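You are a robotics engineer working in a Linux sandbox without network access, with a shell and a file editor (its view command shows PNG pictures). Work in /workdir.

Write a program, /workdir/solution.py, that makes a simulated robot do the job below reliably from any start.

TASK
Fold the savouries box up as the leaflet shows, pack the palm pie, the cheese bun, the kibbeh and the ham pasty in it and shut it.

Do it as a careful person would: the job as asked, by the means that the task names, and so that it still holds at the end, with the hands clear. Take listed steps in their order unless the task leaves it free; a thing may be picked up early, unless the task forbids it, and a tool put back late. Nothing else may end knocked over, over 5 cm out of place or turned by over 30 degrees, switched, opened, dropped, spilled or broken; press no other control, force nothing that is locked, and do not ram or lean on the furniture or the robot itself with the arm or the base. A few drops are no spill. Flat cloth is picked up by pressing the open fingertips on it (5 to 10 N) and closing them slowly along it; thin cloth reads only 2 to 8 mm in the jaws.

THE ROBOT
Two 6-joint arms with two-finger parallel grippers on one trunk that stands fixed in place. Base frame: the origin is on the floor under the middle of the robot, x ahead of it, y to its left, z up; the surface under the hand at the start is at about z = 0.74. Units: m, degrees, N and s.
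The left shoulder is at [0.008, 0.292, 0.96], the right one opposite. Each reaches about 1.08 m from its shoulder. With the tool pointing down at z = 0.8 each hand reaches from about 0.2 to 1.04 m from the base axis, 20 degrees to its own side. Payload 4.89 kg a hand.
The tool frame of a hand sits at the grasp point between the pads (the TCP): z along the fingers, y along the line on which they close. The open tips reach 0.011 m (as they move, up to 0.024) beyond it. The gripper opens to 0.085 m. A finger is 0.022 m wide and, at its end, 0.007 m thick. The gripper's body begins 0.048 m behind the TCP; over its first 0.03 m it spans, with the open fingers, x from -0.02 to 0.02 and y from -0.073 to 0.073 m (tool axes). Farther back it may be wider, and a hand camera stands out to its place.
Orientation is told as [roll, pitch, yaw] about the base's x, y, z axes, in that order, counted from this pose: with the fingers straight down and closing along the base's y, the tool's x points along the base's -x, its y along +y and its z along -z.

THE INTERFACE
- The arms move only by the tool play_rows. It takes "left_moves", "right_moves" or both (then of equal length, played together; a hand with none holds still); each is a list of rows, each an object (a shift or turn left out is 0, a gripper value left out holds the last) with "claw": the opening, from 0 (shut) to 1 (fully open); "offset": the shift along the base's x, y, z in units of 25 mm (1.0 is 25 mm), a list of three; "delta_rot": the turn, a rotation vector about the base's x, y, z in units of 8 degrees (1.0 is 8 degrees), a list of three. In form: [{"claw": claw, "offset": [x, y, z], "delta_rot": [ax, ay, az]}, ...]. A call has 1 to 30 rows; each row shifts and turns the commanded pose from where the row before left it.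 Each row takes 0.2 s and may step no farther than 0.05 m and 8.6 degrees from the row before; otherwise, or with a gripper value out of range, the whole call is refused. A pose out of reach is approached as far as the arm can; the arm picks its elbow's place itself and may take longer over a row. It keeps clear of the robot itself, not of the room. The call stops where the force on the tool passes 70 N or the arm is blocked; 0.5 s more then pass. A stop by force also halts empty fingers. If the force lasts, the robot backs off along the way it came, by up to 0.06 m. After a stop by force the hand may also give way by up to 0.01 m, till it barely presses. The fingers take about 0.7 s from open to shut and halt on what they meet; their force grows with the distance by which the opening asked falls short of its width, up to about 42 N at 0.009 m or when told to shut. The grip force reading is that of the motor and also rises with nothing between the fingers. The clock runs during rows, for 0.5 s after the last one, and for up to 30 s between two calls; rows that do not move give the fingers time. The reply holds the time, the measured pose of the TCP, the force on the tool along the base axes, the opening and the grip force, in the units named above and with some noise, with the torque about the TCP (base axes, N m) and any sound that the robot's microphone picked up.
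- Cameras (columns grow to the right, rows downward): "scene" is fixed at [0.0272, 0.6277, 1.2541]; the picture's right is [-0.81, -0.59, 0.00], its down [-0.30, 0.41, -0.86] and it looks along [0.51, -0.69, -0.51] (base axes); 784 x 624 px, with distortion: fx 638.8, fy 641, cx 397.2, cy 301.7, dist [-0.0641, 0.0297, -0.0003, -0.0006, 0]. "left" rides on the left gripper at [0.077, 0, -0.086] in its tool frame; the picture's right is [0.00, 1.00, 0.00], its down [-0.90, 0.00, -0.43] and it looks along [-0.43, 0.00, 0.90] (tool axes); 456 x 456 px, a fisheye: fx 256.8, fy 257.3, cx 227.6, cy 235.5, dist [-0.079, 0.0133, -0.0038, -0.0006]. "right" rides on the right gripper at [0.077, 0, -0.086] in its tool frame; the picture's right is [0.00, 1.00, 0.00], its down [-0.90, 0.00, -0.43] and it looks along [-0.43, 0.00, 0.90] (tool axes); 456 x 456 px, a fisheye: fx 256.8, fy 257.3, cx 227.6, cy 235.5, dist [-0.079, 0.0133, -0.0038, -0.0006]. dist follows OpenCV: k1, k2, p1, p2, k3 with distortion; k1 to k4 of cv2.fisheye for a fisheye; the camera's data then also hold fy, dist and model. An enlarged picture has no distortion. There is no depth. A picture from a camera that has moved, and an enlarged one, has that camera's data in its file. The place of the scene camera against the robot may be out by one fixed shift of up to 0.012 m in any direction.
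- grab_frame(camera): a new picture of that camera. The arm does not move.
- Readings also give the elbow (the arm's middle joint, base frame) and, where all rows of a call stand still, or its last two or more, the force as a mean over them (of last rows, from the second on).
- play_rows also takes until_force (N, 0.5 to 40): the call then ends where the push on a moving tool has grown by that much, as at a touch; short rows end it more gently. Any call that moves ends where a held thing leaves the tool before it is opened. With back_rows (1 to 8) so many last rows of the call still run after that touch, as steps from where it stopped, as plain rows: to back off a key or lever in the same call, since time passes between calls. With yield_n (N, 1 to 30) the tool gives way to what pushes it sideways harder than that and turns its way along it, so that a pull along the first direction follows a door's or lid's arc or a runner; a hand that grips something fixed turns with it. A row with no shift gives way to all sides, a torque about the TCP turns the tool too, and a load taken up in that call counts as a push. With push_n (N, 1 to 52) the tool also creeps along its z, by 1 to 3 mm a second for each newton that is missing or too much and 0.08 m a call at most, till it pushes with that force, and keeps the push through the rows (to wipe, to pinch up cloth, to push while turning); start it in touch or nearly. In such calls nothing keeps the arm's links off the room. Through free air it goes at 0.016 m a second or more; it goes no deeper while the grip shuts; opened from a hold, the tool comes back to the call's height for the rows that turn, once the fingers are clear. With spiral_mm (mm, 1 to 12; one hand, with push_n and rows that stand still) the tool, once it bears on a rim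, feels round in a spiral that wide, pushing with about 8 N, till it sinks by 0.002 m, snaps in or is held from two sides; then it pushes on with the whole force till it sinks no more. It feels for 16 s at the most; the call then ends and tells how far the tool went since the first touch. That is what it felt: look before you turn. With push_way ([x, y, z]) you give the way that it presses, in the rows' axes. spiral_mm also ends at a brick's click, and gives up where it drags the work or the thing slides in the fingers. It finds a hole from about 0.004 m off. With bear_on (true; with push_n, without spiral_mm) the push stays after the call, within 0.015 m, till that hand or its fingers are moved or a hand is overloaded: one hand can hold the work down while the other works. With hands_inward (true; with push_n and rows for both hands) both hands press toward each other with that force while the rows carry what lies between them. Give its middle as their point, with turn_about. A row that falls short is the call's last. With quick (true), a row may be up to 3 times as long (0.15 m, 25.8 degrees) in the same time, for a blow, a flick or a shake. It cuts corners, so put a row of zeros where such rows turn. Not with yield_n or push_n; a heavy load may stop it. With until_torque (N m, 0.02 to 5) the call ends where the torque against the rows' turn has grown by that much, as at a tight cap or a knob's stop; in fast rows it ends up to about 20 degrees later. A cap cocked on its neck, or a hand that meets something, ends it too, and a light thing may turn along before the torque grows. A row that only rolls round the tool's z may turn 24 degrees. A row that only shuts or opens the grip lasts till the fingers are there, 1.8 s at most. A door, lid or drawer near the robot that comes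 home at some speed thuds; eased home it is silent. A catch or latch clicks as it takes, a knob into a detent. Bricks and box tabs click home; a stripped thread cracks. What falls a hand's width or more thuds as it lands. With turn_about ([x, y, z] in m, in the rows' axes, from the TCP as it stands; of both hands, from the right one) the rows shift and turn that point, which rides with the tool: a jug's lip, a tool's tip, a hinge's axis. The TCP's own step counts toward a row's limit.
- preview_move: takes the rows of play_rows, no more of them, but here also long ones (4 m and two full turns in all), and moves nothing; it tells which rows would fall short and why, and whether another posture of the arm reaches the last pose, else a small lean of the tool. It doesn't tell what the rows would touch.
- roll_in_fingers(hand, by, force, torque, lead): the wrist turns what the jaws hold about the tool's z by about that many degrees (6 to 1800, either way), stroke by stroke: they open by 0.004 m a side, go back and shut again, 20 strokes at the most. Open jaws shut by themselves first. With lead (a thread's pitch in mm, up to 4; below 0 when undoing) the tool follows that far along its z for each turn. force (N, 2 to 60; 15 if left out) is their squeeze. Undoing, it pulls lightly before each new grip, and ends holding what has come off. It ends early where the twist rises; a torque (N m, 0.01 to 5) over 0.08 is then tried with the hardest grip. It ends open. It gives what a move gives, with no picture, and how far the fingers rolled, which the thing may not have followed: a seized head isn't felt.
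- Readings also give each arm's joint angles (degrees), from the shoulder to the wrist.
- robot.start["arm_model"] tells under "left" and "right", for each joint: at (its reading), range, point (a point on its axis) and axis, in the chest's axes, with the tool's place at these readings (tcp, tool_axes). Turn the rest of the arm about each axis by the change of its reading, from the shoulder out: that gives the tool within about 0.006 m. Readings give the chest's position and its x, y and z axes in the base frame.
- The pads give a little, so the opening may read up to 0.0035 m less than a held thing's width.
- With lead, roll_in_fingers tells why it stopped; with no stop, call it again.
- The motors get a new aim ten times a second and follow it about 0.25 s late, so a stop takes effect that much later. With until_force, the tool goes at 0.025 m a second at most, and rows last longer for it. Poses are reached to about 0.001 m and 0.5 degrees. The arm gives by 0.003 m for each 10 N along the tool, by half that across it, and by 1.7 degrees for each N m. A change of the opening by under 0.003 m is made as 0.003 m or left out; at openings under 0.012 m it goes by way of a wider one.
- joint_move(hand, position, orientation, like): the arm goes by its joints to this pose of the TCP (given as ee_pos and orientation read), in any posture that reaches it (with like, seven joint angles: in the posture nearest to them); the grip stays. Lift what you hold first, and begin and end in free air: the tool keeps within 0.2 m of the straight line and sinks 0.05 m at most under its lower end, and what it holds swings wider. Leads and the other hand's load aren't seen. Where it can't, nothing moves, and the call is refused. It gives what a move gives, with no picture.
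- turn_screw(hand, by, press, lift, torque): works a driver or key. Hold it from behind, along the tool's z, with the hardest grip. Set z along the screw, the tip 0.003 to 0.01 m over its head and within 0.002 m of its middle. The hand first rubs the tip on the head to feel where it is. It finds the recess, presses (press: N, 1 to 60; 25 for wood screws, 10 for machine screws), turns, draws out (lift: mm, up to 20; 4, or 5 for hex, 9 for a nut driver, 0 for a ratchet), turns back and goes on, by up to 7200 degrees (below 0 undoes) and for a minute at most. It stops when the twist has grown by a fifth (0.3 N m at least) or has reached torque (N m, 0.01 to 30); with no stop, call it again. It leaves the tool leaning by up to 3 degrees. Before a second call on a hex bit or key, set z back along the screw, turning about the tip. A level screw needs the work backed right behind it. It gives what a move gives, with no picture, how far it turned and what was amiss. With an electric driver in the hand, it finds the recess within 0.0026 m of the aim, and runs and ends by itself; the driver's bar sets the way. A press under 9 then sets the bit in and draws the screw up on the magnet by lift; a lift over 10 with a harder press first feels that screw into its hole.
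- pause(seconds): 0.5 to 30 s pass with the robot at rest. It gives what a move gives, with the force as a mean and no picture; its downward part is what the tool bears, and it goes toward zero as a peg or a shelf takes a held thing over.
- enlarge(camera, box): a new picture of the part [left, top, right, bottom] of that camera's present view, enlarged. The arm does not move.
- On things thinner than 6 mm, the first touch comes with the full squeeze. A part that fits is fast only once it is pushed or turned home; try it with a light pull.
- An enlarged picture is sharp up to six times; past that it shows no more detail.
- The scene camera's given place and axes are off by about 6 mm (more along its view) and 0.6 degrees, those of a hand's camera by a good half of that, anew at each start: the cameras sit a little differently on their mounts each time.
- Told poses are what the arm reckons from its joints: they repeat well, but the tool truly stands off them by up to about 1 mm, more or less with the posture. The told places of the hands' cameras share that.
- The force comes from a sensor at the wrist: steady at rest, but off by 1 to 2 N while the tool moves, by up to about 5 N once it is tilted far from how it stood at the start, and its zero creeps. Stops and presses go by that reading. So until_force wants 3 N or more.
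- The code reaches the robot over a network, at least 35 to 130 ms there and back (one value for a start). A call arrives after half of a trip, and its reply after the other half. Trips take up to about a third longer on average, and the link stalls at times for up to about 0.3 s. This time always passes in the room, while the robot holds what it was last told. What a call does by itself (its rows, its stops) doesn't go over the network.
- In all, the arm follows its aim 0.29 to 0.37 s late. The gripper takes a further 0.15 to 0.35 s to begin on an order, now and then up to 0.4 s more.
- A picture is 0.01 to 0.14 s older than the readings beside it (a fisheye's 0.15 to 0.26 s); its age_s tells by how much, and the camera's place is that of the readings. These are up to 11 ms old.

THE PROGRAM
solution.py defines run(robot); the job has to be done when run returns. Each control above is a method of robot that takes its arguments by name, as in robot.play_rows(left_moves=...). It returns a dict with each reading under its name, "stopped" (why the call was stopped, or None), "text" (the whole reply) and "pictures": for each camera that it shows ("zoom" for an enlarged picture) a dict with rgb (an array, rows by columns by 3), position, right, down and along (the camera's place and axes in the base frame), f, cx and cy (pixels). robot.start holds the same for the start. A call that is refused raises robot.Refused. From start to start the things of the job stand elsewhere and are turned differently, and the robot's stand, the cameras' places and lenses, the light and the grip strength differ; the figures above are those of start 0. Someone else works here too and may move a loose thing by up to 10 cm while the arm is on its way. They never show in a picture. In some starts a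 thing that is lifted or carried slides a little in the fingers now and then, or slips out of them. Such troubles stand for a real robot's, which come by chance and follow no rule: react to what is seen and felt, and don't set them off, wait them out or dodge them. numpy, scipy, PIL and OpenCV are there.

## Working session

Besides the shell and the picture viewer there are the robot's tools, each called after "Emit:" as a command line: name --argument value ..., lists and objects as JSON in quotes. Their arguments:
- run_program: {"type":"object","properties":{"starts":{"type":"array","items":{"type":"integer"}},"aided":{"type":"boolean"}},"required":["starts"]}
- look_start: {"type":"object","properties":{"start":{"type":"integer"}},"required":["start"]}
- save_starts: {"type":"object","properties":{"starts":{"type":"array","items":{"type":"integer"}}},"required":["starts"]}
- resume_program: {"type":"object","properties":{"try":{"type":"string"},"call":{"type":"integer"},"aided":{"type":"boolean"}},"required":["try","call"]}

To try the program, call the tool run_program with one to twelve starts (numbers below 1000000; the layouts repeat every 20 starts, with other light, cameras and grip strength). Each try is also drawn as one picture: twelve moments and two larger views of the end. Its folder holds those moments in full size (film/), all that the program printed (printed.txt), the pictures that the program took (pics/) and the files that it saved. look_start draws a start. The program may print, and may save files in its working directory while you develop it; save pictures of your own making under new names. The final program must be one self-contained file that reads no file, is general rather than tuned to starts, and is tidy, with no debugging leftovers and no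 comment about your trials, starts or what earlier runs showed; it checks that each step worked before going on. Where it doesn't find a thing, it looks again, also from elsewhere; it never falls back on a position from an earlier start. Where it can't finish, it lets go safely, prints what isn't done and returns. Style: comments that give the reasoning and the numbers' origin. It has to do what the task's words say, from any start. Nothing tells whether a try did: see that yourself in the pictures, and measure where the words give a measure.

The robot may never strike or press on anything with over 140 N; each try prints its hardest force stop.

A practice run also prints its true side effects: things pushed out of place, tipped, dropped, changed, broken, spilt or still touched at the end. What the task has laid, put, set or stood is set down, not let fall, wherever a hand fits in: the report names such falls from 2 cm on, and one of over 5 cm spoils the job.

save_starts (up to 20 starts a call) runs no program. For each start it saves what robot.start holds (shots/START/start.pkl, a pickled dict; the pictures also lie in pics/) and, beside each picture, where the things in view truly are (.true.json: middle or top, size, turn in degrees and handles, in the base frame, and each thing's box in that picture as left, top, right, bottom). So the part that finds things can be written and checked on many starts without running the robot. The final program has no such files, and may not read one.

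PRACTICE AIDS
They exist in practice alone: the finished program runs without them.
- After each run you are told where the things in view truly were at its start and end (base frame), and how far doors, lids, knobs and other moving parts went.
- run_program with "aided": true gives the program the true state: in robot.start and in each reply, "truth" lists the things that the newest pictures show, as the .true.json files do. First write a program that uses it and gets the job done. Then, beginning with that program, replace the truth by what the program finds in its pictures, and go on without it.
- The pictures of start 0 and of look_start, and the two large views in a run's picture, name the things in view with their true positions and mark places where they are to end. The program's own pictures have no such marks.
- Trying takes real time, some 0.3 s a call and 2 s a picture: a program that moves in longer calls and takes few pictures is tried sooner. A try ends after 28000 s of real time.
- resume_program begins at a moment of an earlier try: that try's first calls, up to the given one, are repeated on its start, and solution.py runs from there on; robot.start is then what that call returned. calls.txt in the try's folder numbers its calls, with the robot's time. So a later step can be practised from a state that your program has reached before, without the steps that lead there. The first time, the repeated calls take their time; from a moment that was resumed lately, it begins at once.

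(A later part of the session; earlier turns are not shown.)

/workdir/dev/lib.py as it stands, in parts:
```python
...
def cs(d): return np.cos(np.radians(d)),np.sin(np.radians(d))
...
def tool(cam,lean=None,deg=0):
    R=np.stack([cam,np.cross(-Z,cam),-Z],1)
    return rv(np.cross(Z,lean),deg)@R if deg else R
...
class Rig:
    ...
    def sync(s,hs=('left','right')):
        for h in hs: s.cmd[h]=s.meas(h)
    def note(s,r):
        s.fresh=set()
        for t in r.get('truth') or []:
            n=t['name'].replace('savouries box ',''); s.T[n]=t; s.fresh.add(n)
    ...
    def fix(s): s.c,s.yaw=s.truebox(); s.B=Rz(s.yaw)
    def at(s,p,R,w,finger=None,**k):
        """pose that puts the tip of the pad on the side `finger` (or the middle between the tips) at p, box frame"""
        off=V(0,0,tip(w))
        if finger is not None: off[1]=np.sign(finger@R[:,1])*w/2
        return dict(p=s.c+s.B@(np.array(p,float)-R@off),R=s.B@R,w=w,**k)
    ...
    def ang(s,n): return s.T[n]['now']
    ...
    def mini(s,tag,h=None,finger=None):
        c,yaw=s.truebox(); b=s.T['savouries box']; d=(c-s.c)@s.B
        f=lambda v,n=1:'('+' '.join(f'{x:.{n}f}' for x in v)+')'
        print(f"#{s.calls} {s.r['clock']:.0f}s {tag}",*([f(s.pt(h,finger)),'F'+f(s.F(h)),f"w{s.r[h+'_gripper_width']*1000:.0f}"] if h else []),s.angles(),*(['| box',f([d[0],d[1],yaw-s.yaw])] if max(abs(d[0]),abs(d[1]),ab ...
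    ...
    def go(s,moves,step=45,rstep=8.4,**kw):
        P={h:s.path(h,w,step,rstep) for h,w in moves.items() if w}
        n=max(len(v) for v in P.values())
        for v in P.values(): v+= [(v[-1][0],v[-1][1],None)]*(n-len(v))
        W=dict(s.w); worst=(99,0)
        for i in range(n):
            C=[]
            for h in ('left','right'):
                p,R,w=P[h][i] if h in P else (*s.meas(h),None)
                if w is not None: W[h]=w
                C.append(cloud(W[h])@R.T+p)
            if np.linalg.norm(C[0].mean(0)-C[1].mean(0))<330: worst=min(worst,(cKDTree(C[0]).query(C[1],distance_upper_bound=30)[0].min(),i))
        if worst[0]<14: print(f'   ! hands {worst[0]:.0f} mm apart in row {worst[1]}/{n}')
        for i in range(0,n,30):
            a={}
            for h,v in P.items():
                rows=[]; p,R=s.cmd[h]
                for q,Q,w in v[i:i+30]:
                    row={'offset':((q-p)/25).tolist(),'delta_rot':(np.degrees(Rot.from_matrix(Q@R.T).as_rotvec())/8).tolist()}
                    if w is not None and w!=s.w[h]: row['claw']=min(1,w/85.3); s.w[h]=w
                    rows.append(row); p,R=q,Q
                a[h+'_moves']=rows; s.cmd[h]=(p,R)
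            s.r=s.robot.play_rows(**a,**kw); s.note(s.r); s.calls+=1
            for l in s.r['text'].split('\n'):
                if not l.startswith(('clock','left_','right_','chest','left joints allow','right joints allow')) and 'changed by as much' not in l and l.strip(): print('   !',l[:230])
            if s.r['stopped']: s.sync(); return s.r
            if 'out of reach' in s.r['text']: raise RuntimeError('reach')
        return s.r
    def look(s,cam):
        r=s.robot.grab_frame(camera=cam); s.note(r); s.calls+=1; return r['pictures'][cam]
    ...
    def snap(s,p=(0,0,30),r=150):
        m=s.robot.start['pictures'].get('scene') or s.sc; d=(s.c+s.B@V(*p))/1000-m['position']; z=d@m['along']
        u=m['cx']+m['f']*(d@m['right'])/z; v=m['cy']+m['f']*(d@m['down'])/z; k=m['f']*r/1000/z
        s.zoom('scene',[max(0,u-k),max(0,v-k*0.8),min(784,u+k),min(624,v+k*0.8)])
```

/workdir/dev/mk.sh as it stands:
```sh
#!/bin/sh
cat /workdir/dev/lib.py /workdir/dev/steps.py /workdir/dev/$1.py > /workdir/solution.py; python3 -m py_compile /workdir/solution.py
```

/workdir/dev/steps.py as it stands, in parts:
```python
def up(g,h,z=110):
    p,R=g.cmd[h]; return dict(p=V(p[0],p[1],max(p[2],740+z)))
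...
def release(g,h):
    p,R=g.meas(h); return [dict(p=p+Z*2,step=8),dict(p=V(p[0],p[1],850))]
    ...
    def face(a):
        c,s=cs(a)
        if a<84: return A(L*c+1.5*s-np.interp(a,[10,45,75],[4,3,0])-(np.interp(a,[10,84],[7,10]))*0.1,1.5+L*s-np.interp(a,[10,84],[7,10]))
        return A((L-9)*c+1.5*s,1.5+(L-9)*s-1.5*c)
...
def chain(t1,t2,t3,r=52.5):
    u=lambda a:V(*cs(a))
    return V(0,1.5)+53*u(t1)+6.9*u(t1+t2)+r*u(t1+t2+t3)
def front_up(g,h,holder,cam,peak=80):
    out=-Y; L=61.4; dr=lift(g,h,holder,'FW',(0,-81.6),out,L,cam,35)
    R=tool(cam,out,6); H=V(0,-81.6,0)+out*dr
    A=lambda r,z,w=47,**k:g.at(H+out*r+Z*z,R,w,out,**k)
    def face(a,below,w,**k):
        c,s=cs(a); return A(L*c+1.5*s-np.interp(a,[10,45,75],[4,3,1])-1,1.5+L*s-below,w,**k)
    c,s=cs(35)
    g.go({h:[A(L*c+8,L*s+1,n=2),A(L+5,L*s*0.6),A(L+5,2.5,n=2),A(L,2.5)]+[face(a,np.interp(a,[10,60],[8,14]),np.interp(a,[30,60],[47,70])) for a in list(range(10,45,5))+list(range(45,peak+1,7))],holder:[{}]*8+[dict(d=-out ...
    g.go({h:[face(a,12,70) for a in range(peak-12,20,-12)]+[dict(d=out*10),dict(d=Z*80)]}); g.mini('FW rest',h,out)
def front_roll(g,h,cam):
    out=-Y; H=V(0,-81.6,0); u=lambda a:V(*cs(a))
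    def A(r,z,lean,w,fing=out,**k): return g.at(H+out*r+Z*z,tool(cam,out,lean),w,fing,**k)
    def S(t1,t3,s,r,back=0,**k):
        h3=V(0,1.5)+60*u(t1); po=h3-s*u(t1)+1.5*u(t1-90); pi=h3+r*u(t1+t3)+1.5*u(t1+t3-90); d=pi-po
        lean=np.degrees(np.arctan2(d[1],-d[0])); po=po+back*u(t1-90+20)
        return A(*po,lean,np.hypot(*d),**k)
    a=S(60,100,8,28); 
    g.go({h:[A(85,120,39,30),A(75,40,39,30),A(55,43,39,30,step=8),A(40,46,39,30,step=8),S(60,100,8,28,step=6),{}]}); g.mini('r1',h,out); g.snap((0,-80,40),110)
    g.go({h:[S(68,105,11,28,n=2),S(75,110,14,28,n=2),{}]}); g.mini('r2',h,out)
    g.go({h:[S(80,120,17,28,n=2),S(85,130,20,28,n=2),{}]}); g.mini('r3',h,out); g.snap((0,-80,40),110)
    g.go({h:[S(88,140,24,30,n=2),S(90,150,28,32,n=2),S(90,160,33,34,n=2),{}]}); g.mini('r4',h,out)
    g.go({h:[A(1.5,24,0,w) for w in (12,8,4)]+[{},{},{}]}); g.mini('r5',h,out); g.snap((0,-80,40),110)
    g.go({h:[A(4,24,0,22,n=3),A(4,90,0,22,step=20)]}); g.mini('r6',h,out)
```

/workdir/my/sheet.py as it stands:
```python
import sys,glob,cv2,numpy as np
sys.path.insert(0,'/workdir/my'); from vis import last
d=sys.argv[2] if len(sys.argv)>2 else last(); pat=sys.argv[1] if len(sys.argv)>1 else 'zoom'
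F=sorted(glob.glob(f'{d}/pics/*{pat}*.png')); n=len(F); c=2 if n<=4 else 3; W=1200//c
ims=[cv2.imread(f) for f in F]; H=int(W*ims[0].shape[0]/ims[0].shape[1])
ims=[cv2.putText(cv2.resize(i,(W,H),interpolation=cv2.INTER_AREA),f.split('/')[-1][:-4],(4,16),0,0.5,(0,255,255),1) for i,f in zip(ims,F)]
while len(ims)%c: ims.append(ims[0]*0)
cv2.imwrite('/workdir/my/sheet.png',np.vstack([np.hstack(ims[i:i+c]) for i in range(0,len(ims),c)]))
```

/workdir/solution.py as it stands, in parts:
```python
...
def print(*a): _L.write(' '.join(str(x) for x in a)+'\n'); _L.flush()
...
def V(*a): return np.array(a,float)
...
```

View /workdir/my/rect.png

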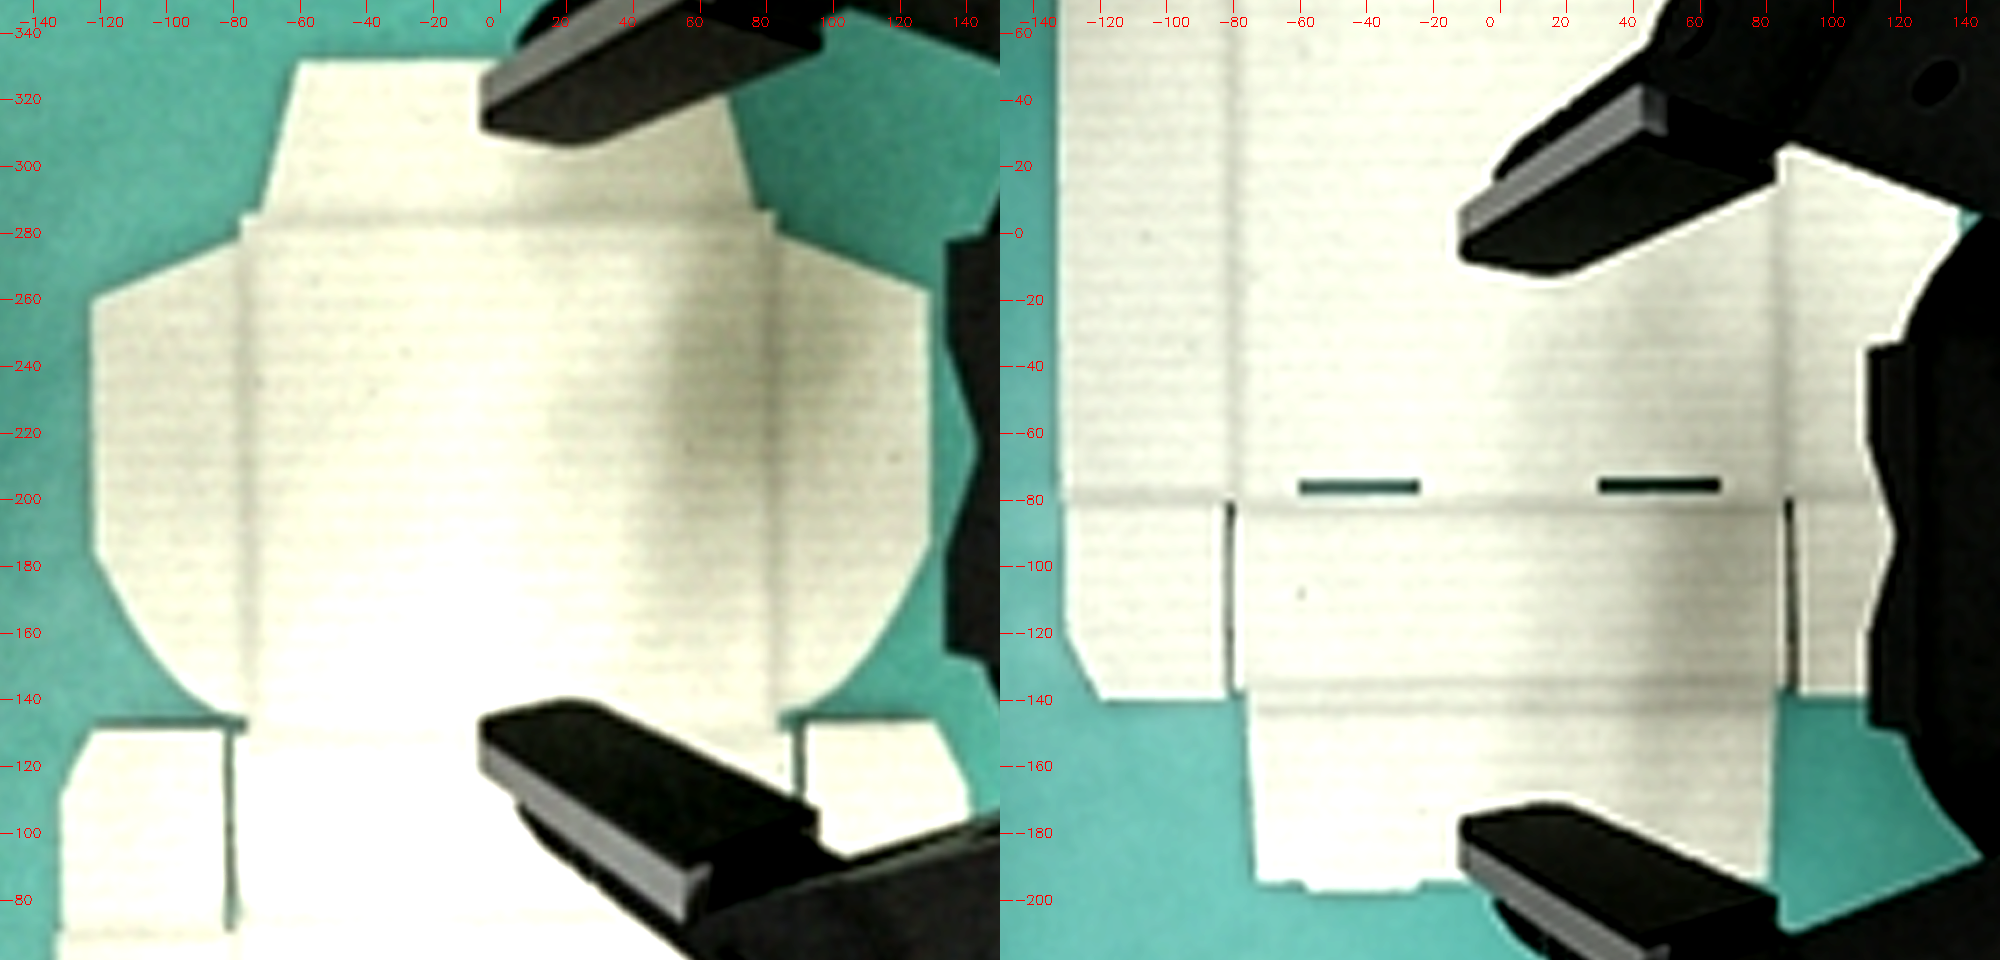

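```bash
cd /workdir; cat >> dev/steps.py <<'E'
def nudge(g,h,sx,y,cam):
    R=tool(cam)
    g.go({h:[up(g,h),g.at((130*sx,y,100),R,0),g.at((130*sx,y,38),R,0),g.at((97*sx,y,38),R,0,step=12),{},g.at((125*sx,y,38),R,0,step=12),g.at((125*sx,y,100),R,0)]}); g.mini('nudge')
def brace(g,h,cam,press=8):
    R=tool(cam)
    def P(t,dz=0,**k):
        c,s=cs(t); x=81.6+47.2*c-48*s; return g.at((0,78.4,1.5+47.2*s+48*c+dz),R,min(85,2*(x-7)),**k)
    g.go({h:release(g,h)+[P(73,40),P(73,8),P(73,0,step=4),P(75,-2),P(78,-2),P(81,-2),P(84,-2),P(87,-2),P(90,-3),P(92,-press,n=3),{}]}); g.mini('brace',h)
E
cat > dev/e11.py <<'E'
def run(robot):
    g=Rig(robot); g.sc=g.look('scene'); g.fix(); F,B='right','left'
    nudge(g,F,-1,-30,-Y); nudge(g,F,1,-30,-Y)
    g.go({F:[g.at((0,-200,130),tool(X),47)]})
    brace(g,B,Y); g.snap(); g.look('scene'); g.fix()
    if min(g.ang('left side'),g.ang('right side'))>85:
        front_roll(g,F,X)
        g.go({F:[g.at((0,-200,130),tool(X),47)]})
    g.snap(); g.look('scene'); g.mini('end')
E
dev/mk.sh e11; sed -n 38,44p runs/025_start13/calls.txt
```

```text
38 99.9 s grab_frame
39 102.7 s play_rows
40 106.5 s play_rows
41 111.1 s play_rows
42 113.3 s play_rows
43 117.0 s play_rows
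44 117.2 s enlarge
```

Emit:
resume_program --try "025_start13" --call 42 --aided true

```text
start 13: the program ran to its end; ended at 133 s after 9 calls; force stops 0; side effects: pp box left back ear is still touched; picture: runs/026_start13/film.png
truly, at the start (base frame, m): savouries box middle [0.572, 0.192, 0.741], turned -9.0 degrees; palm pie middle [0.542, -0.215, 0.758], turned -3.0 degrees; savouries box inside top [0.572, 0.193, 0.743], turned -9.0 degrees; cheese bun middle [0.625, -0.219, 0.758], turned -3.0 degrees; kibbeh middle [0.546, -0.131, 0.758], turned 77.0 degrees; ham pasty middle [0.629, -0.135, 0.755], turned 97.0 degrees; savouries box front wall middle [0.555, 0.085, 0.741], turned to -0.0 degrees (shut 90.0, open 0.0); savouries box wall top middle [0.55, 0.055, 0.741], turned to -0.0 degrees (shut 90.0, open 0.0); savouries box left side middle [0.465, 0.209, 0.741], turned to -0.0 degrees (shut 90.0, open 0.0); savouries box left front ear middle [0.448, 0.102, 0.741], turned to -0.0 degrees (shut 90.0, open 0.0); savouries box inner wall middle [0.546, 0.026, 0.741], turned to -0.0 degrees (shut 90.0, open 0.0); savouries box right side middle [0.679, 0.174, 0.741], turned to -0.0 degrees (shut 90.0, open 0.0); savouries box right front ear middle [0.662, 0.068, 0.741], turned to -0.0 degrees (shut 90.0, open 0.0); savouries box back wall middle [0.589, 0.298, 0.741], turned to -0.0 degrees (shut 90.0, open 0.0); savouries box left back ear middle [0.482, 0.315, 0.741], turned to 0.0 degrees (shut 90.0, open 0.0); small baking tray middle [0.586, -0.175, 0.744], turned -3.0 degrees
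truly, at the end (base frame, m): savouries box middle [0.581, 0.19, 0.741], turned -9.0 degrees; palm pie middle [0.542, -0.215, 0.758], turned -3.0 degrees; savouries box inside top [0.581, 0.192, 0.743], turned -9.0 degrees; cheese bun middle [0.625, -0.219, 0.758], turned -3.0 degrees; kibbeh middle [0.546, -0.131, 0.758], turned 77.0 degrees; ham pasty middle [0.629, -0.135, 0.755], turned 97.0 degrees; savouries box left back ear middle [0.543, 0.275, 0.767], turned to 90.1 degrees (shut 90.0, open 0.0); savouries box back wall middle [0.598, 0.297, 0.741], turned to 0.0 degrees (shut 90.0, open 0.0); savouries box right back ear middle [0.654, 0.256, 0.776], turned to 91.5 degrees (shut 90.0, open 0.0); savouries box left side middle [0.501, 0.203, 0.768], turned to 91.9 degrees (shut 90.0, open 0.0); savouries box inner wall middle [0.562, 0.073, 0.802], turned to 74.2 degrees (shut 90.0, open 0.0); savouries box right side middle [0.669, 0.175, 0.767], turned to 72.3 degrees (shut 90.0, open 0.0); savouries box wall top middle [0.56, 0.065, 0.776], turned to 1.4 degrees (shut 90.0, open 0.0); savouries box lid middle [0.615, 0.398, 0.742], turned to -0.0 degrees (shut 90.0, open 0.0); savouries box left front ear middle [0.518, 0.121, 0.767], turned to 90.4 degrees (shut 90.0, open 0.0); savouries box front wall middle [0.564, 0.088, 0.758], turned to 37.7 degrees (shut 90.0, open 0.0)
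truly, parts that move: savouries box front wall turns from 90 (shut) to 0 (open) degrees: -0 at the start, -0 to 80.8 on the way, 37.7 at the end; savouries box wall top turns from 90 (shut) to 0 (open) degrees: -0 at the start, -0 to 3.4 on the way, 1.4 at the end; savouries box left side turns from 90 (shut) to 0 (open) degrees: -0 at the start, -0 to 91.9 on the way, 91.9 at the end; savouries box left front ear turns from 90 (shut) to 0 (open) degrees: -0 at the start, -0 to 91.2 on the way, 90.4 at the end; savouries box inner wall turns from 90 (shut) to 0 (open) degrees: -0 at the start, -0 to 86.3 on the way, 74.2 at the end; savouries box right side turns from 90 (shut) to 0 (open) degrees: -0 at the start, -0 to 72.4 on the way, 72.3 at the end; savouries box right front ear turns from 90 (shut) to 0 (open) degrees: -0 at the start, -0 to 92.8 on the way, 90.1 at the end; savouries box back wall turns from 90 (shut) to 0 (open) degrees: -0 at the start, -0 to -0 on the way, 0 at the end
```

```bash
cd /workdir; d=$(ls -d runs/*|tail -1); cat $d/log.txt; python my/sheet.py zoom
```

```text
#2 119s nudge FW=38 IW=74 LBE=90 LFE=90 LS=75 RBE=92 RFE=90 RS=64 
#3 123s nudge RS=72 
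   ! stopped in row 14 (left hand): the held thing left the tool; the commanded pose is now the measured one
#5 133s brace (-4.1 75.9 39.9) F(1.4 -0.1 2.9) w66 LS=92 | box (9.0 -0.2 -0.2) 
#9 133s end  
```

```bash
cd /workdir; python - <<'E'
s=open('dev/steps.py').read()
s=s.replace("g.go({h:release(g,h)+[P(73,40)","g.go({h:[dict(d=Z*20,step=8),dict(d=Z*80)]}); g.sync([h]); g.go({h:[P(73,40)")
open('dev/steps.py','w').write(s)
E
dev/mk.sh e11
```

```text
(no output)
```

Emit:
resume_program --try "025_start13" --call 42 --aided true

```text
start 13: the program ran to its end; ended at 164 s after 20 calls; force stops 0; side effects: pp box right back ear is still touched; pp box left back ear is still touched; picture: runs/027_start13/film.png
truly, at the start (base frame, m): savouries box middle [0.572, 0.192, 0.741], turned -9.0 degrees; palm pie middle [0.542, -0.215, 0.758], turned -3.0 degrees; savouries box inside top [0.572, 0.193, 0.743], turned -9.0 degrees; cheese bun middle [0.625, -0.219, 0.758], turned -3.0 degrees; kibbeh middle [0.546, -0.131, 0.758], turned 77.0 degrees; ham pasty middle [0.629, -0.135, 0.755], turned 97.0 degrees; savouries box front wall middle [0.555, 0.085, 0.741], turned to -0.0 degrees (shut 90.0, open 0.0); savouries box wall top middle [0.55, 0.055, 0.741], turned to -0.0 degrees (shut 90.0, open 0.0); savouries box left side middle [0.465, 0.209, 0.741], turned to -0.0 degrees (shut 90.0, open 0.0); savouries box left front ear middle [0.448, 0.102, 0.741], turned to -0.0 degrees (shut 90.0, open 0.0); savouries box inner wall middle [0.546, 0.026, 0.741], turned to -0.0 degrees (shut 90.0, open 0.0); savouries box right side middle [0.679, 0.174, 0.741], turned to -0.0 degrees (shut 90.0, open 0.0); savouries box right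 front ear middle [0.662, 0.068, 0.741], turned to -0.0 degrees (shut 90.0, open 0.0); savouries box back wall middle [0.589, 0.298, 0.741], turned to -0.0 degrees (shut 90.0, open 0.0); savouries box left back ear middle [0.482, 0.315, 0.741], turned to 0.0 degrees (shut 90.0, open 0.0); small baking tray middle [0.586, -0.175, 0.744], turned -3.0 degrees
truly, at the end (base frame, m): savouries box middle [0.569, 0.187, 0.748], turned -9.0 degrees; palm pie middle [0.542, -0.215, 0.758], turned -3.0 degrees; savouries box inside top [0.569, 0.189, 0.749], turned -9.0 degrees; cheese bun middle [0.625, -0.219, 0.758], turned -3.0 degrees; kibbeh middle [0.546, -0.131, 0.758], turned 77.0 degrees; ham pasty middle [0.629, -0.135, 0.755], turned 97.0 degrees; savouries box right back ear middle [0.632, 0.257, 0.767], turned to 90.5 degrees (shut 90.0, open 0.0); savouries box left back ear middle [0.531, 0.274, 0.767], turned to 89.2 degrees (shut 90.0, open 0.0); savouries box back wall middle [0.586, 0.294, 0.741], turned to 4.3 degrees (shut 90.0, open 0.0); savouries box right side middle [0.649, 0.176, 0.774], turned to 91.9 degrees (shut 90.0, open 0.0); savouries box left side middle [0.49, 0.202, 0.774], turned to 91.9 degrees (shut 90.0, open 0.0); savouries box inner wall middle [0.553, 0.087, 0.818], turned to 76.4 degrees (shut 90.0, open 0.0); savouries box wall top middle [0.55, 0.07, 0.797], turned to 10.9 degrees (shut 90.0, open 0.0); savouries box lid middle [0.602, 0.395, 0.741], turned to -0.0 degrees (shut 90.0, open 0.0); savouries box front wall middle [0.553, 0.089, 0.774], turned to 44.2 degrees (shut 90.0, open 0.0); savouries box right front ear middle [0.607, 0.103, 0.779], turned to 89.6 degrees (shut 90.0, open 0.0)
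truly, parts that move: savouries box front wall turns from 90 (shut) to 0 (open) degrees: -0 at the start, -0 to 90.6 on the way, 44.2 at the end; savouries box wall top turns from 90 (shut) to 0 (open) degrees: -0 at the start, -0 to 28.4 on the way, 10.9 at the end; savouries box left side turns from 90 (shut) to 0 (open) degrees: -0 at the start, -0 to 91.9 on the way, 91.9 at the end; savouries box left front ear turns from 90 (shut) to 0 (open) degrees: -0 at the start, -0 to 90.4 on the way, 89.6 at the end; savouries box inner wall turns from 90 (shut) to 0 (open) degrees: -0 at the start, -0 to 140.7 on the way, 76.4 at the end; savouries box right side turns from 90 (shut) to 0 (open) degrees: -0 at the start, -0 to 92 on the way, 91.9 at the end; savouries box right front ear turns from 90 (shut) to 0 (open) degrees: -0 at the start, -0 to 90.2 on the way, 89.6 at the end; savouries box back wall turns from 90 (shut) to 0 (open) degrees: -0 at the start, -0 to 5.4 on the way, 4.3 at the end
```

```bash
cd /workdir; d=$(ls -d runs/*|tail -1); cat $d/log.txt; python my/sheet.py zoom
```

```text
#2 119s nudge FW=38 IW=74 LBE=90 LFE=90 LS=75 RBE=92 RFE=90 RS=64 
#3 123s nudge RS=72 
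#6 147s brace (1.1 78.6 43.8) F(1.1 0.6 10.0) w50 LS=92 RS=92 | box (-2.2 -1.4 0.0) 
#9 151s r1 (0.4 -109.3 46.3) F(-0.8 -2.8 2.8) w30 FW=62 IW=93 WT=2 
#11 154s r2 (0.1 -96.1 45.8) F(-0.8 -2.6 2.5) w30 FW=73 IW=104 
#12 156s r3 (0.3 -86.9 42.6) F(0.6 -2.2 3.9) w24 FW=84 IW=120 WT=5 
#14 158s r4 (0.2 -82.2 36.5) F(-3.0 -0.2 15.9) w16 FW=90 IW=141 WT=10 
#15 160s r5 (0.3 -82.6 35.1) F(-1.1 9.7 19.5) w14 IW=135 WT=28 
#17 162s r6 (-0.3 -86.1 90.0) F(-0.3 -0.0 -0.3) w22 BW=5 FW=50 IW=80 WT=12 | box (-0.5 -3.4 -0.1) tilt 5
#20 164s end FW=44 IW=76 WT=11 | box (-0.5 -3.5 -0.1) tilt 4
```

```bash
cd /workdir
python - <<'E'
s=open('dev/steps.py').read()
old=open('runs/023_start13/solution.py').read()
a=s.index('def front_up'); b=s.index('def nudge')
t=old[old.index('def front_raise'):old.index('def run(')]
a2=t.index('def front_roll')
t=t[:a2]+'''def front_roll(g,h,cam):
    out=-Y; H=V(0,-81.6,0); u=lambda a:V(*cs(a))
    def A(r,z,lean=20,w=30,fing=-out,**k): return g.at(H+out*r+Z*z,tool(cam,out,lean),w,fing,**k)
    def C(t1,t2,t3,r,lean=20,w=37,**k):
        c,s=cs(t1+t2+t3); n=V(-s,c); q=chain(t1,t2,t3,r)-1.5*n; cl,sl=cs(lean)
        P=np.array([(0,0),(7,0),(14,6)])@np.array([(-cl,sl),(sl,cl)])
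        wt=np.exp((P@n-(P@n).max())/1.0); p=wt@P/wt.sum()
        return A(*(q-p),lean,w,**k)
    def S(t3,s,r,**k):
        po=V(2,54.5-s); pi=chain(90,90,t3,r)+1.5*u(90+t3); d=pi-po
        return A(*po,np.degrees(np.arctan2(d[1],-d[0])),np.hypot(*d),out,**k)
    g.go({h:[A(115,120),A(115,55)]+[C(t,5,22,24) for t in range(42,91,8)]+[C(90,12,35,20)]}); g.mini('r1',h,-out)
    g.go({h:[C(90,t,40,20) for t in range(20,61,10)]+[{}]}); g.mini('r2',h,-out); g.snap((0,-80,40),110)
    g.go({h:[S(25,19,22,n=3),S(35,22,24,n=2),S(50,26,27,n=2),{}]}); g.mini('r3',h,out)
    g.go({h:[S(60,30,31,n=2),S(68,33,35,n=2),{}]}); g.mini('r4',h,out); g.snap((0,-80,40),110)
    g.go({h:[A(1.5,21,0,w,fing=out) for w in (18,14,10,6,2)]+[{},{},{}]}); g.mini('r5',h,out); print(g.r[h+'_finger_force'])
    g.go({h:[A(4,21,0,22,fing=out,n=4),A(4,90,0,22,fing=out,step=20)]}); g.mini('r6',h,out)
'''
s=s[:a]+t+s[b:]
open('dev/steps.py','w').write(s)
E
sed -i 's/brace(g,B,Y);/brace(g,B,Y,12);/' dev/e11.py; dev/mk.sh e11; sed -n 36,41p runs/023_start13/calls.txt
```

```text
36 97.5 s play_rows
37 99.3 s play_rows
38 101.5 s play_rows
39 103.7 s play_rows
40 107.1 s play_rows
41 107.2 s enlarge
```

Emit:
resume_program --try "023_start13" --call 39 --aided true

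```text
start 13: the program ran to its end; ended at 156 s after 19 calls; force stops 0; side effects: pp box right back ear is still touched; pp box left back ear is still touched; picture: runs/028_start13/film.png
truly, at the start (base frame, m): savouries box middle [0.572, 0.192, 0.741], turned -9.0 degrees; palm pie middle [0.542, -0.215, 0.758], turned -3.0 degrees; savouries box inside top [0.572, 0.193, 0.743], turned -9.0 degrees; cheese bun middle [0.625, -0.219, 0.758], turned -3.0 degrees; kibbeh middle [0.546, -0.131, 0.758], turned 77.0 degrees; ham pasty middle [0.629, -0.135, 0.755], turned 97.0 degrees; savouries box front wall middle [0.555, 0.085, 0.741], turned to -0.0 degrees (shut 90.0, open 0.0); savouries box wall top middle [0.55, 0.055, 0.741], turned to -0.0 degrees (shut 90.0, open 0.0); savouries box left side middle [0.465, 0.209, 0.741], turned to -0.0 degrees (shut 90.0, open 0.0); savouries box left front ear middle [0.448, 0.102, 0.741], turned to -0.0 degrees (shut 90.0, open 0.0); savouries box inner wall middle [0.546, 0.026, 0.741], turned to -0.0 degrees (shut 90.0, open 0.0); savouries box right side middle [0.679, 0.174, 0.741], turned to -0.0 degrees (shut 90.0, open 0.0); savouries box right front ear middle [0.662, 0.068, 0.741], turned to -0.0 degrees (shut 90.0, open 0.0); savouries box back wall middle [0.589, 0.298, 0.741], turned to -0.0 degrees (shut 90.0, open 0.0); savouries box left back ear middle [0.482, 0.315, 0.741], turned to 0.0 degrees (shut 90.0, open 0.0); small baking tray middle [0.586, -0.175, 0.744], turned -3.0 degrees
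truly, at the end (base frame, m): savouries box middle [0.564, 0.162, 0.75], turned -9.0 degrees; palm pie middle [0.542, -0.215, 0.758], turned -3.0 degrees; savouries box inside top [0.565, 0.163, 0.751], turned -9.0 degrees; cheese bun middle [0.625, -0.219, 0.758], turned -3.0 degrees; kibbeh middle [0.546, -0.131, 0.758], turned 77.0 degrees; ham pasty middle [0.629, -0.135, 0.755], turned 97.0 degrees; savouries box back wall middle [0.581, 0.268, 0.741], turned to 6.0 degrees (shut 90.0, open 0.0); savouries box right back ear middle [0.633, 0.244, 0.767], turned to 67.2 degrees (shut 90.0, open 0.0); savouries box left back ear middle [0.524, 0.261, 0.768], turned to 67.9 degrees (shut 90.0, open 0.0); savouries box wall top middle [0.547, 0.052, 0.807], turned to 17.0 degrees (shut 90.0, open 0.0); savouries box inner wall middle [0.551, 0.074, 0.822], turned to 76.8 degrees (shut 90.0, open 0.0); savouries box lid middle [0.597, 0.37, 0.742], turned to -0.0 degrees (shut 90.0, open 0.0); savouries box right side middle [0.646, 0.152, 0.777], turned to 89.4 degrees (shut 90.0, open 0.0); savouries box front wall middle [0.55, 0.067, 0.781], turned to 51.6 degrees (shut 90.0, open 0.0); savouries box left side middle [0.483, 0.177, 0.776], turned to 88.1 degrees (shut 90.0, open 0.0); savouries box right lid wing middle [0.694, 0.358, 0.742], turned to 0.0 degrees (shut 90.0, open 0.0)
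truly, parts that move: savouries box front wall turns from 90 (shut) to 0 (open) degrees: -0 at the start, -0 to 90.6 on the way, 51.6 at the end; savouries box wall top turns from 90 (shut) to 0 (open) degrees: -0 at the start, -0 to 38.8 on the way, 17 at the end; savouries box left side turns from 90 (shut) to 0 (open) degrees: -0 at the start, -0 to 90.5 on the way, 88.1 at the end; savouries box left front ear turns from 90 (shut) to 0 (open) degrees: -0 at the start, -0 to 90.4 on the way, 89.5 at the end; savouries box inner wall turns from 90 (shut) to 0 (open) degrees: -0 at the start, -0 to 137.6 on the way, 76.8 at the end; savouries box right side turns from 90 (shut) to 0 (open) degrees: -0 at the start, -0 to 90.5 on the way, 89.4 at the end; savouries box right front ear turns from 90 (shut) to 0 (open) degrees: -0 at the start, -0 to 90.1 on the way, 89.6 at the end; savouries box back wall turns from 90 (shut) to 0 (open) degrees: -0 at the start, -0 to 19.7 on the way, 6 at the end
```

```bash
cd /workdir; d=$(ls -d runs/*|tail -1); cat $d/log.txt; python my/sheet.py zoom
```

```text
#2 109s nudge FW=39 IW=22 LBE=90 LFE=90 LS=75 RBE=92 RFE=90 RS=64 
#3 114s nudge RS=72 
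   ! stopped in row 17 (left hand): the held thing left the tool; the commanded pose is now the measured one
#6 138s brace (0.8 78.2 37.7) F(0.1 -0.4 4.3) w51 LS=90 RS=90 | box (-2.0 -0.5 0.1) 
#9 142s r1 (0.3 -72.9 73.7) F(-0.8 -2.5 1.7) w37 FW=90 IW=27 RBE=93 WT=6 | box (0.0 1.4 0.2) 
#10 144s r2 (0.2 -54.0 61.9) F(-1.1 -0.5 10.5) w39 IW=70 LBE=92 WT=16 | box (-0.2 1.6 0.0) 
   ! stopped in row 8 (right hand): the held thing left the tool; the commanded pose is now the measured one
#12 147s r3 (-0.3 -82.8 31.2) F(-0.6 0.5 2.1) w28 FW=87 IW=126 WT=9 | box (0.0 1.6 0.2) 
#13 149s r4 (0.2 -82.9 24.2) F(-0.0 2.8 5.9) w24 FW=90 IW=138 WT=15 | box (0.0 1.6 0.2) 
#15 151s r5 (0.1 -88.5 23.4) F(-0.6 2.4 5.8) w14 IW=130 LBE=84 RBE=86 WT=39 | box (-0.4 -5.7 0.0) 
26.1
#16 155s r6 (-0.7 -86.4 89.9) F(0.6 0.9 -1.3) w23 BW=20 FW=89 IW=125 LBE=81 RBE=83 WT=26 | box (-1.1 -18.4 -0.1) tilt 23
#19 156s end BW=6 FW=52 IW=77 LBE=68 LS=88 RBE=67 WT=17 | box (-1.1 -30.1 0.2) tilt 6
```

```bash
cd /workdir; python - <<'E'
s=open('dev/steps.py').read()
s=s.replace('''    g.go({h:[face(a,12,20,0) for a in range(85,29,-12)]+[dict(d=Z*60)]}); g.mini('rest',h,out)
''','''    top_crease(g,h,cam)
def top_crease(g,h,cam):
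    out=-Y; R=tool(cam,out,6); H=V(0,-81.6,0); u=lambda a:V(*cs(a))
    def T(t1,t2,t3,r,N=0,**k):
        n=u(t1+t2+t3+90); q=chain(t1,t2,t3,r)-n*(1.5-0.4*N); return g.at(H+out*q[0]+Z*q[1],R,47,out,**k)
    g.go({h:[T(75,3,25,30,step=10),T(75,3,25,10,step=10),T(85,5,25,9),T(95,6,28,9),T(103,8,30,9,3),T(109,12,34,9,8),{}]}); g.mini('t1',h,out)
    g.go({h:[T(109,22,36,10,10),T(109,32,36,12,10),T(109,42,36,14,9),{}]}); g.mini('t2',h,out)
    g.go({h:[T(109,52,34,16,8),T(109,62,32,18,7),T(109,70,30,20,6),{}]}); g.mini('t3',h,out); g.snap((0,-80,40),110)
    g.go({h:[T(100,55,25,20),T(85,45,20,20),T(70,35,18,20),T(55,25,15,20),T(40,25,15,20),dict(d=Z*70)]}); g.mini('rest',h,out)
''')
a=s.index("    g.go({h:[A(115,120),A(115,55)]"); b=s.index("    g.go({h:[S(25,19,22")
s=s[:a]+'''    def D(t1,t2,t3,s,r,**k):
        po=V(0,1.5)+(53-s)*u(t1)+1.5*u(t1-90); pi=chain(t1,t2,t3,r)+1.5*u(t1+t2+t3-90); d=pi-po
        return A(*po,np.degrees(np.arctan2(d[1],-d[0])),np.hypot(*d),out,**k)
    g.go({h:[A(85,120,40,30,out),A(75,40,40,30,out),A(50,43,40,30,out,step=8),D(70,55,28,4,22,step=6),D(80,65,28,8,22,n=2),{}]}); g.mini('r1',h,out)
    g.go({h:[D(86,78,28,14,22,n=2),{}]}); g.mini('r2',h,out); g.snap((0,-80,40),110)
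'''+s[b:]
s=s.replace("A(4,21,0,22,fing=out,n=4),A(4,90,0,22,fing=out,step=20)","A(1.5,21,0,14,fing=out,n=2),A(4,21,0,30,fing=out,n=2),A(8,21,0,70,fing=out,n=3),A(8,90,0,70,fing=out,step=20)")
open('dev/steps.py','w').write(s)
s=open('dev/lib.py').read()
a=s.index("        for i in range(0,n,30):"); b=s.index("    def look(")
s=s[:a]+'''        i=0
        while i<n:
            a={}
            for h,v in P.items():
                rows=[]; p,R=s.cmd[h]
                for q,Q,w in v[i:i+30]:
                    row={'offset':((q-p)/25).tolist(),'delta_rot':(np.degrees(Rot.from_matrix(Q@R.T).as_rotvec())/8).tolist()}
                    if w is not None and w!=s.w[h]: row['claw']=min(1,w/85.3); s.w[h]=w
                    rows.append(row); p,R=q,Q
                a[h+'_moves']=rows; s.cmd[h]=(p,R)
            s.r=s.robot.play_rows(**a,**kw); s.note(s.r); s.calls+=1
            for l in s.r['text'].split('\\n'):
                if not l.startswith(('clock','left_','right_','chest','left joints allow','right joints allow')) and 'changed by as much' not in l and l.strip(): print('   !',l[:230])
            if s.r['stopped'] and 'held thing left' in s.r['text']:
                import re
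                k=int(re.search(r'in row (\\d+)',s.r['text']).group(1)); i+=k-1
                for h in ('left','right'):
                    if h not in P: P[h]=[(*s.cmd[h],None)]*n
                    ws=[w for _,_,w in P[h][:i+1] if w is not None]
                    if ws: P[h][i]=(*P[h][i][:2],ws[-1]); s.w[h]=None
                s.sync(); continue
            if s.r['stopped']: s.sync(); return s.r
            if 'out of reach' in s.r['text']: raise RuntimeError('reach')
            i+=30
        return s.r
'''+s[b:]
open('dev/lib.py','w').write(s)
E
cat > dev/e11.py <<'E'
def run(robot):
    g=Rig(robot); g.sc=g.look('scene'); g.fix(); F,B='right','left'
    top_crease(g,F,X)
    if g.ang('wall top')<20: return
    nudge(g,F,-1,-30,-Y); nudge(g,F,1,-30,-Y)
    g.go({F:[g.at((0,-200,130),tool(X),47)]})
    brace(g,B,Y,10); g.look('scene'); g.fix()
    if min(g.ang('left side'),g.ang('right side'))>85:
        front_roll(g,F,X)
        g.go({F:[g.at((0,-200,130),tool(X),47)]})
    g.snap(); g.look('scene'); g.mini('end')
E
dev/mk.sh e11; grep -v '^ *$' runs/028_start13/calls.txt | sed -n 42,47p
```

```text
42 113.6 s play_rows
43 116.6 s play_rows
44 118.3 s play_rows
45 138.4 s play_rows
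46 138.5 s enlarge
47 138.6 s grab_frame
```

Emit:
resume_program --try "023_start13" --call 38 --aided true

```text
start 13: the program ran to its end; ended at 164 s after 24 calls; force stops 0; side effects: pp box right back ear is still touched; pp box left back ear is still touched; picture: runs/029_start13/film.png
truly, at the start (base frame, m): savouries box middle [0.572, 0.192, 0.741], turned -9.0 degrees; palm pie middle [0.542, -0.215, 0.758], turned -3.0 degrees; savouries box inside top [0.572, 0.193, 0.743], turned -9.0 degrees; cheese bun middle [0.625, -0.219, 0.758], turned -3.0 degrees; kibbeh middle [0.546, -0.131, 0.758], turned 77.0 degrees; ham pasty middle [0.629, -0.135, 0.755], turned 97.0 degrees; savouries box front wall middle [0.555, 0.085, 0.741], turned to -0.0 degrees (shut 90.0, open 0.0); savouries box wall top middle [0.55, 0.055, 0.741], turned to -0.0 degrees (shut 90.0, open 0.0); savouries box left side middle [0.465, 0.209, 0.741], turned to -0.0 degrees (shut 90.0, open 0.0); savouries box left front ear middle [0.448, 0.102, 0.741], turned to -0.0 degrees (shut 90.0, open 0.0); savouries box inner wall middle [0.546, 0.026, 0.741], turned to -0.0 degrees (shut 90.0, open 0.0); savouries box right side middle [0.679, 0.174, 0.741], turned to -0.0 degrees (shut 90.0, open 0.0); savouries box right front ear middle [0.662, 0.068, 0.741], turned to -0.0 degrees (shut 90.0, open 0.0); savouries box back wall middle [0.589, 0.298, 0.741], turned to -0.0 degrees (shut 90.0, open 0.0); savouries box left back ear middle [0.482, 0.315, 0.741], turned to 0.0 degrees (shut 90.0, open 0.0); small baking tray middle [0.586, -0.175, 0.744], turned -3.0 degrees
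truly, at the end (base frame, m): savouries box middle [0.569, 0.185, 0.742], turned -9.0 degrees; palm pie middle [0.542, -0.215, 0.758], turned -3.0 degrees; savouries box inside top [0.569, 0.187, 0.743], turned -9.0 degrees; cheese bun middle [0.625, -0.219, 0.758], turned -3.0 degrees; kibbeh middle [0.546, -0.131, 0.758], turned 77.0 degrees; ham pasty middle [0.629, -0.135, 0.755], turned 97.0 degrees; savouries box right back ear middle [0.633, 0.256, 0.767], turned to 85.9 degrees (shut 90.0, open 0.0); savouries box back wall middle [0.586, 0.292, 0.741], turned to 0.0 degrees (shut 90.0, open 0.0); savouries box left back ear middle [0.531, 0.273, 0.767], turned to 85.1 degrees (shut 90.0, open 0.0); savouries box right side middle [0.649, 0.172, 0.768], turned to 91.5 degrees (shut 90.0, open 0.0); savouries box left side middle [0.489, 0.198, 0.768], turned to 91.5 degrees (shut 90.0, open 0.0); savouries box inner wall middle [0.561, 0.135, 0.788], turned to 33.1 degrees (shut 90.0, open 0.0); savouries box lid middle [0.602, 0.394, 0.742], turned to -0.0 degrees (shut 90.0, open 0.0); savouries box wall top middle [0.556, 0.107, 0.796], turned to 76.1 degrees (shut 90.0, open 0.0); savouries box front wall middle [0.556, 0.104, 0.768], turned to 88.8 degrees (shut 90.0, open 0.0); savouries box right lid wing middle [0.699, 0.382, 0.742], turned to 0.0 degrees (shut 90.0, open 0.0)
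truly, parts that move: savouries box front wall turns from 90 (shut) to 0 (open) degrees: -0 at the start, -0 to 116.8 on the way, 88.8 at the end; savouries box wall top turns from 90 (shut) to 0 (open) degrees: -0 at the start, -0 to 98.5 on the way, 76.1 at the end; savouries box left side turns from 90 (shut) to 0 (open) degrees: -0 at the start, -0 to 92 on the way, 91.5 at the end; savouries box left front ear turns from 90 (shut) to 0 (open) degrees: -0 at the start, -0 to 156.7 on the way, 89.6 at the end; savouries box inner wall turns from 90 (shut) to 0 (open) degrees: -0 at the start, -0 to 63.9 on the way, 33.1 at the end; savouries box right side turns from 90 (shut) to 0 (open) degrees: -0 at the start, -0 to 92 on the way, 91.5 at the end; savouries box right front ear turns from 90 (shut) to 0 (open) degrees: -0 at the start, -0 to 156.6 on the way, 89.6 at the end; savouries box back wall turns from 90 (shut) to 0 (open) degrees: -0 at the start, -0 to 0.7 on the way, 0 at the end
```

```bash
cd /workdir; d=$(ls -d runs/*|tail -1); cat $d/log.txt; python my/sheet.py zoom
```

```text
   ! hands 6 mm apart in row 9/11
#2 105s t1 (-0.1 -52.7 62.4) F(-0.3 -2.4 8.2) w48 FW=109 IW=33 LBE=90 LFE=150 LS=64 RBE=92 RFE=147 RS=63 WT=11 
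   ! hands 3 mm apart in row 1/4
#3 106s t2 (-0.2 -46.0 55.5) F(-2.6 -6.6 12.7) w48 FW=112 IW=37 LFE=154 LS=59 RFE=153 RS=59 WT=33 
   ! hands 3 mm apart in row 1/4
#4 108s t3 (0.9 -42.1 45.8) F(-0.8 -9.4 13.7) w48 FW=117 IW=34 LFE=157 LS=54 RFE=157 RS=54 WT=51 
   ! hands 4 mm apart in row 0/7
#6 110s rest (-0.3 -130.6 129.8) F(-1.3 -0.5 0.1) w47 FW=63 IW=22 LFE=90 LS=58 RFE=90 RS=56 WT=24 
#7 115s nudge LS=75 
#8 120s nudge RS=72 
#11 144s brace (1.0 78.4 42.4) F(1.0 0.9 12.2) w50 LS=92 RS=92 | box (-2.2 -0.6 0.1) 
#13 149s r1 (0.5 -89.9 46.9) F(-0.4 -3.6 7.1) w32 FW=90 IW=30 WT=45 
#14 151s r2 (0.5 -84.5 43.0) F(-3.0 -1.1 10.0) w33 IW=34 WT=64 
#16 154s r3 (1.0 -84.8 35.7) F(-2.2 -4.8 18.2) w33 IW=44 LFE=93 RFE=93 WT=98 
   ! stopped in row 5 (right hand): the held thing left the tool; the commanded pose is now the measured one
#18 157s r4 (0.4 -82.4 23.2) F(0.2 1.9 4.4) w23 IW=56 
#20 159s r5 (-0.2 -89.9 23.2) F(-0.8 5.4 3.6) w20 FW=89 IW=64 LBE=85 LFE=90 RBE=85 RFE=90 WT=96 | box (-0.2 -6.3 -0.1) 
34.4
   ! hands 5 mm apart in row 7/11
#21 162s r6 (-0.2 -89.5 89.3) F(0.0 -0.3 -0.2) w70 IW=33 WT=78 | box (-0.2 -6.1 -0.0) tilt 1
#24 164s end WT=76 | box (-0.2 -6.1 0.0) 
```

```bash
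cd /workdir; python - <<'E'
s=open('dev/steps.py').read()
a=s.index("    g.go({h:[A(85,120,40,30,out)"); b=s.index("def nudge")
s=s[:a]+'''    def K(y,z,lam,sq=0,**k):
        c,s=cs(lam); return A(-y,z,-lam,(y+1.5)*c+(54.5-z)*s-sq,-out,**k)
    g.go({h:[A(85,120,35,38,out),A(75,40,35,38,out),A(50,43,35,38,out,step=8),D(70,45,25,2,30,step=6),D(80,58,25,6,30,n=2),D(87,75,25,10,30,n=2),{}]}); g.mini('r1',h,out)
    g.go({h:[S(20,14,31,n=2),S(32,19,32,n=2),K(31.3,32.2,2,n=2),K(26.7,28,7,n=2),K(22.2,25.2,10,n=2),{}]}); g.mini('r2',h,-out); print(g.r[h+'_finger_force'])
    g.go({h:[K(19.5,25.3,8.5,n=2),K(16.8,25.5,7,n=2),K(14.7,26,5,n=2),K(12.7,26.3,3.5,n=2),{},{}]}); g.mini('r3',h,-out); print(g.r[h+'_finger_force'])
    g.go({h:[K(10,26.8,1.5,n=2),K(8,27,0,n=2),{},{},{}]}); g.mini('r4',h,-out); print(g.r[h+'_finger_force'])
    g.go({h:[A(-3.3,27,0,2,None,n=4),{},{}]}); g.mini('r5',h,out); print(g.r[h+'_finger_force'])
    g.go({h:[A(-3.3,27,0,13,None,n=4),{},{}]}); g.mini('r6',h,out)
    g.go({h:[A(-3.3,27,0,30,None,n=3),A(0,27,0,70,None,n=3),A(0,90,0,70,None,step=20)]}); g.mini('r7',h,out)
'''+s[b:]
open('dev/steps.py','w').write(s)
E
cat > dev/e12.py <<'E'
def run(robot):
    g=Rig(robot); g.sc=g.look('scene'); g.fix(); F,B='right','left'
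    front_roll(g,F,X)
    g.go({F:[g.at((0,-200,130),tool(X),47)]})
    g.snap(); g.look('scene'); g.mini('end')
E
dev/mk.sh e12; sed -n 48,52p runs/029_start13/calls.txt
```

```text
48 124.5 s play_rows
49 143.5 s play_rows
50 143.6 s grab_frame
51 149.2 s play_rows
52 150.6 s play_rows
```

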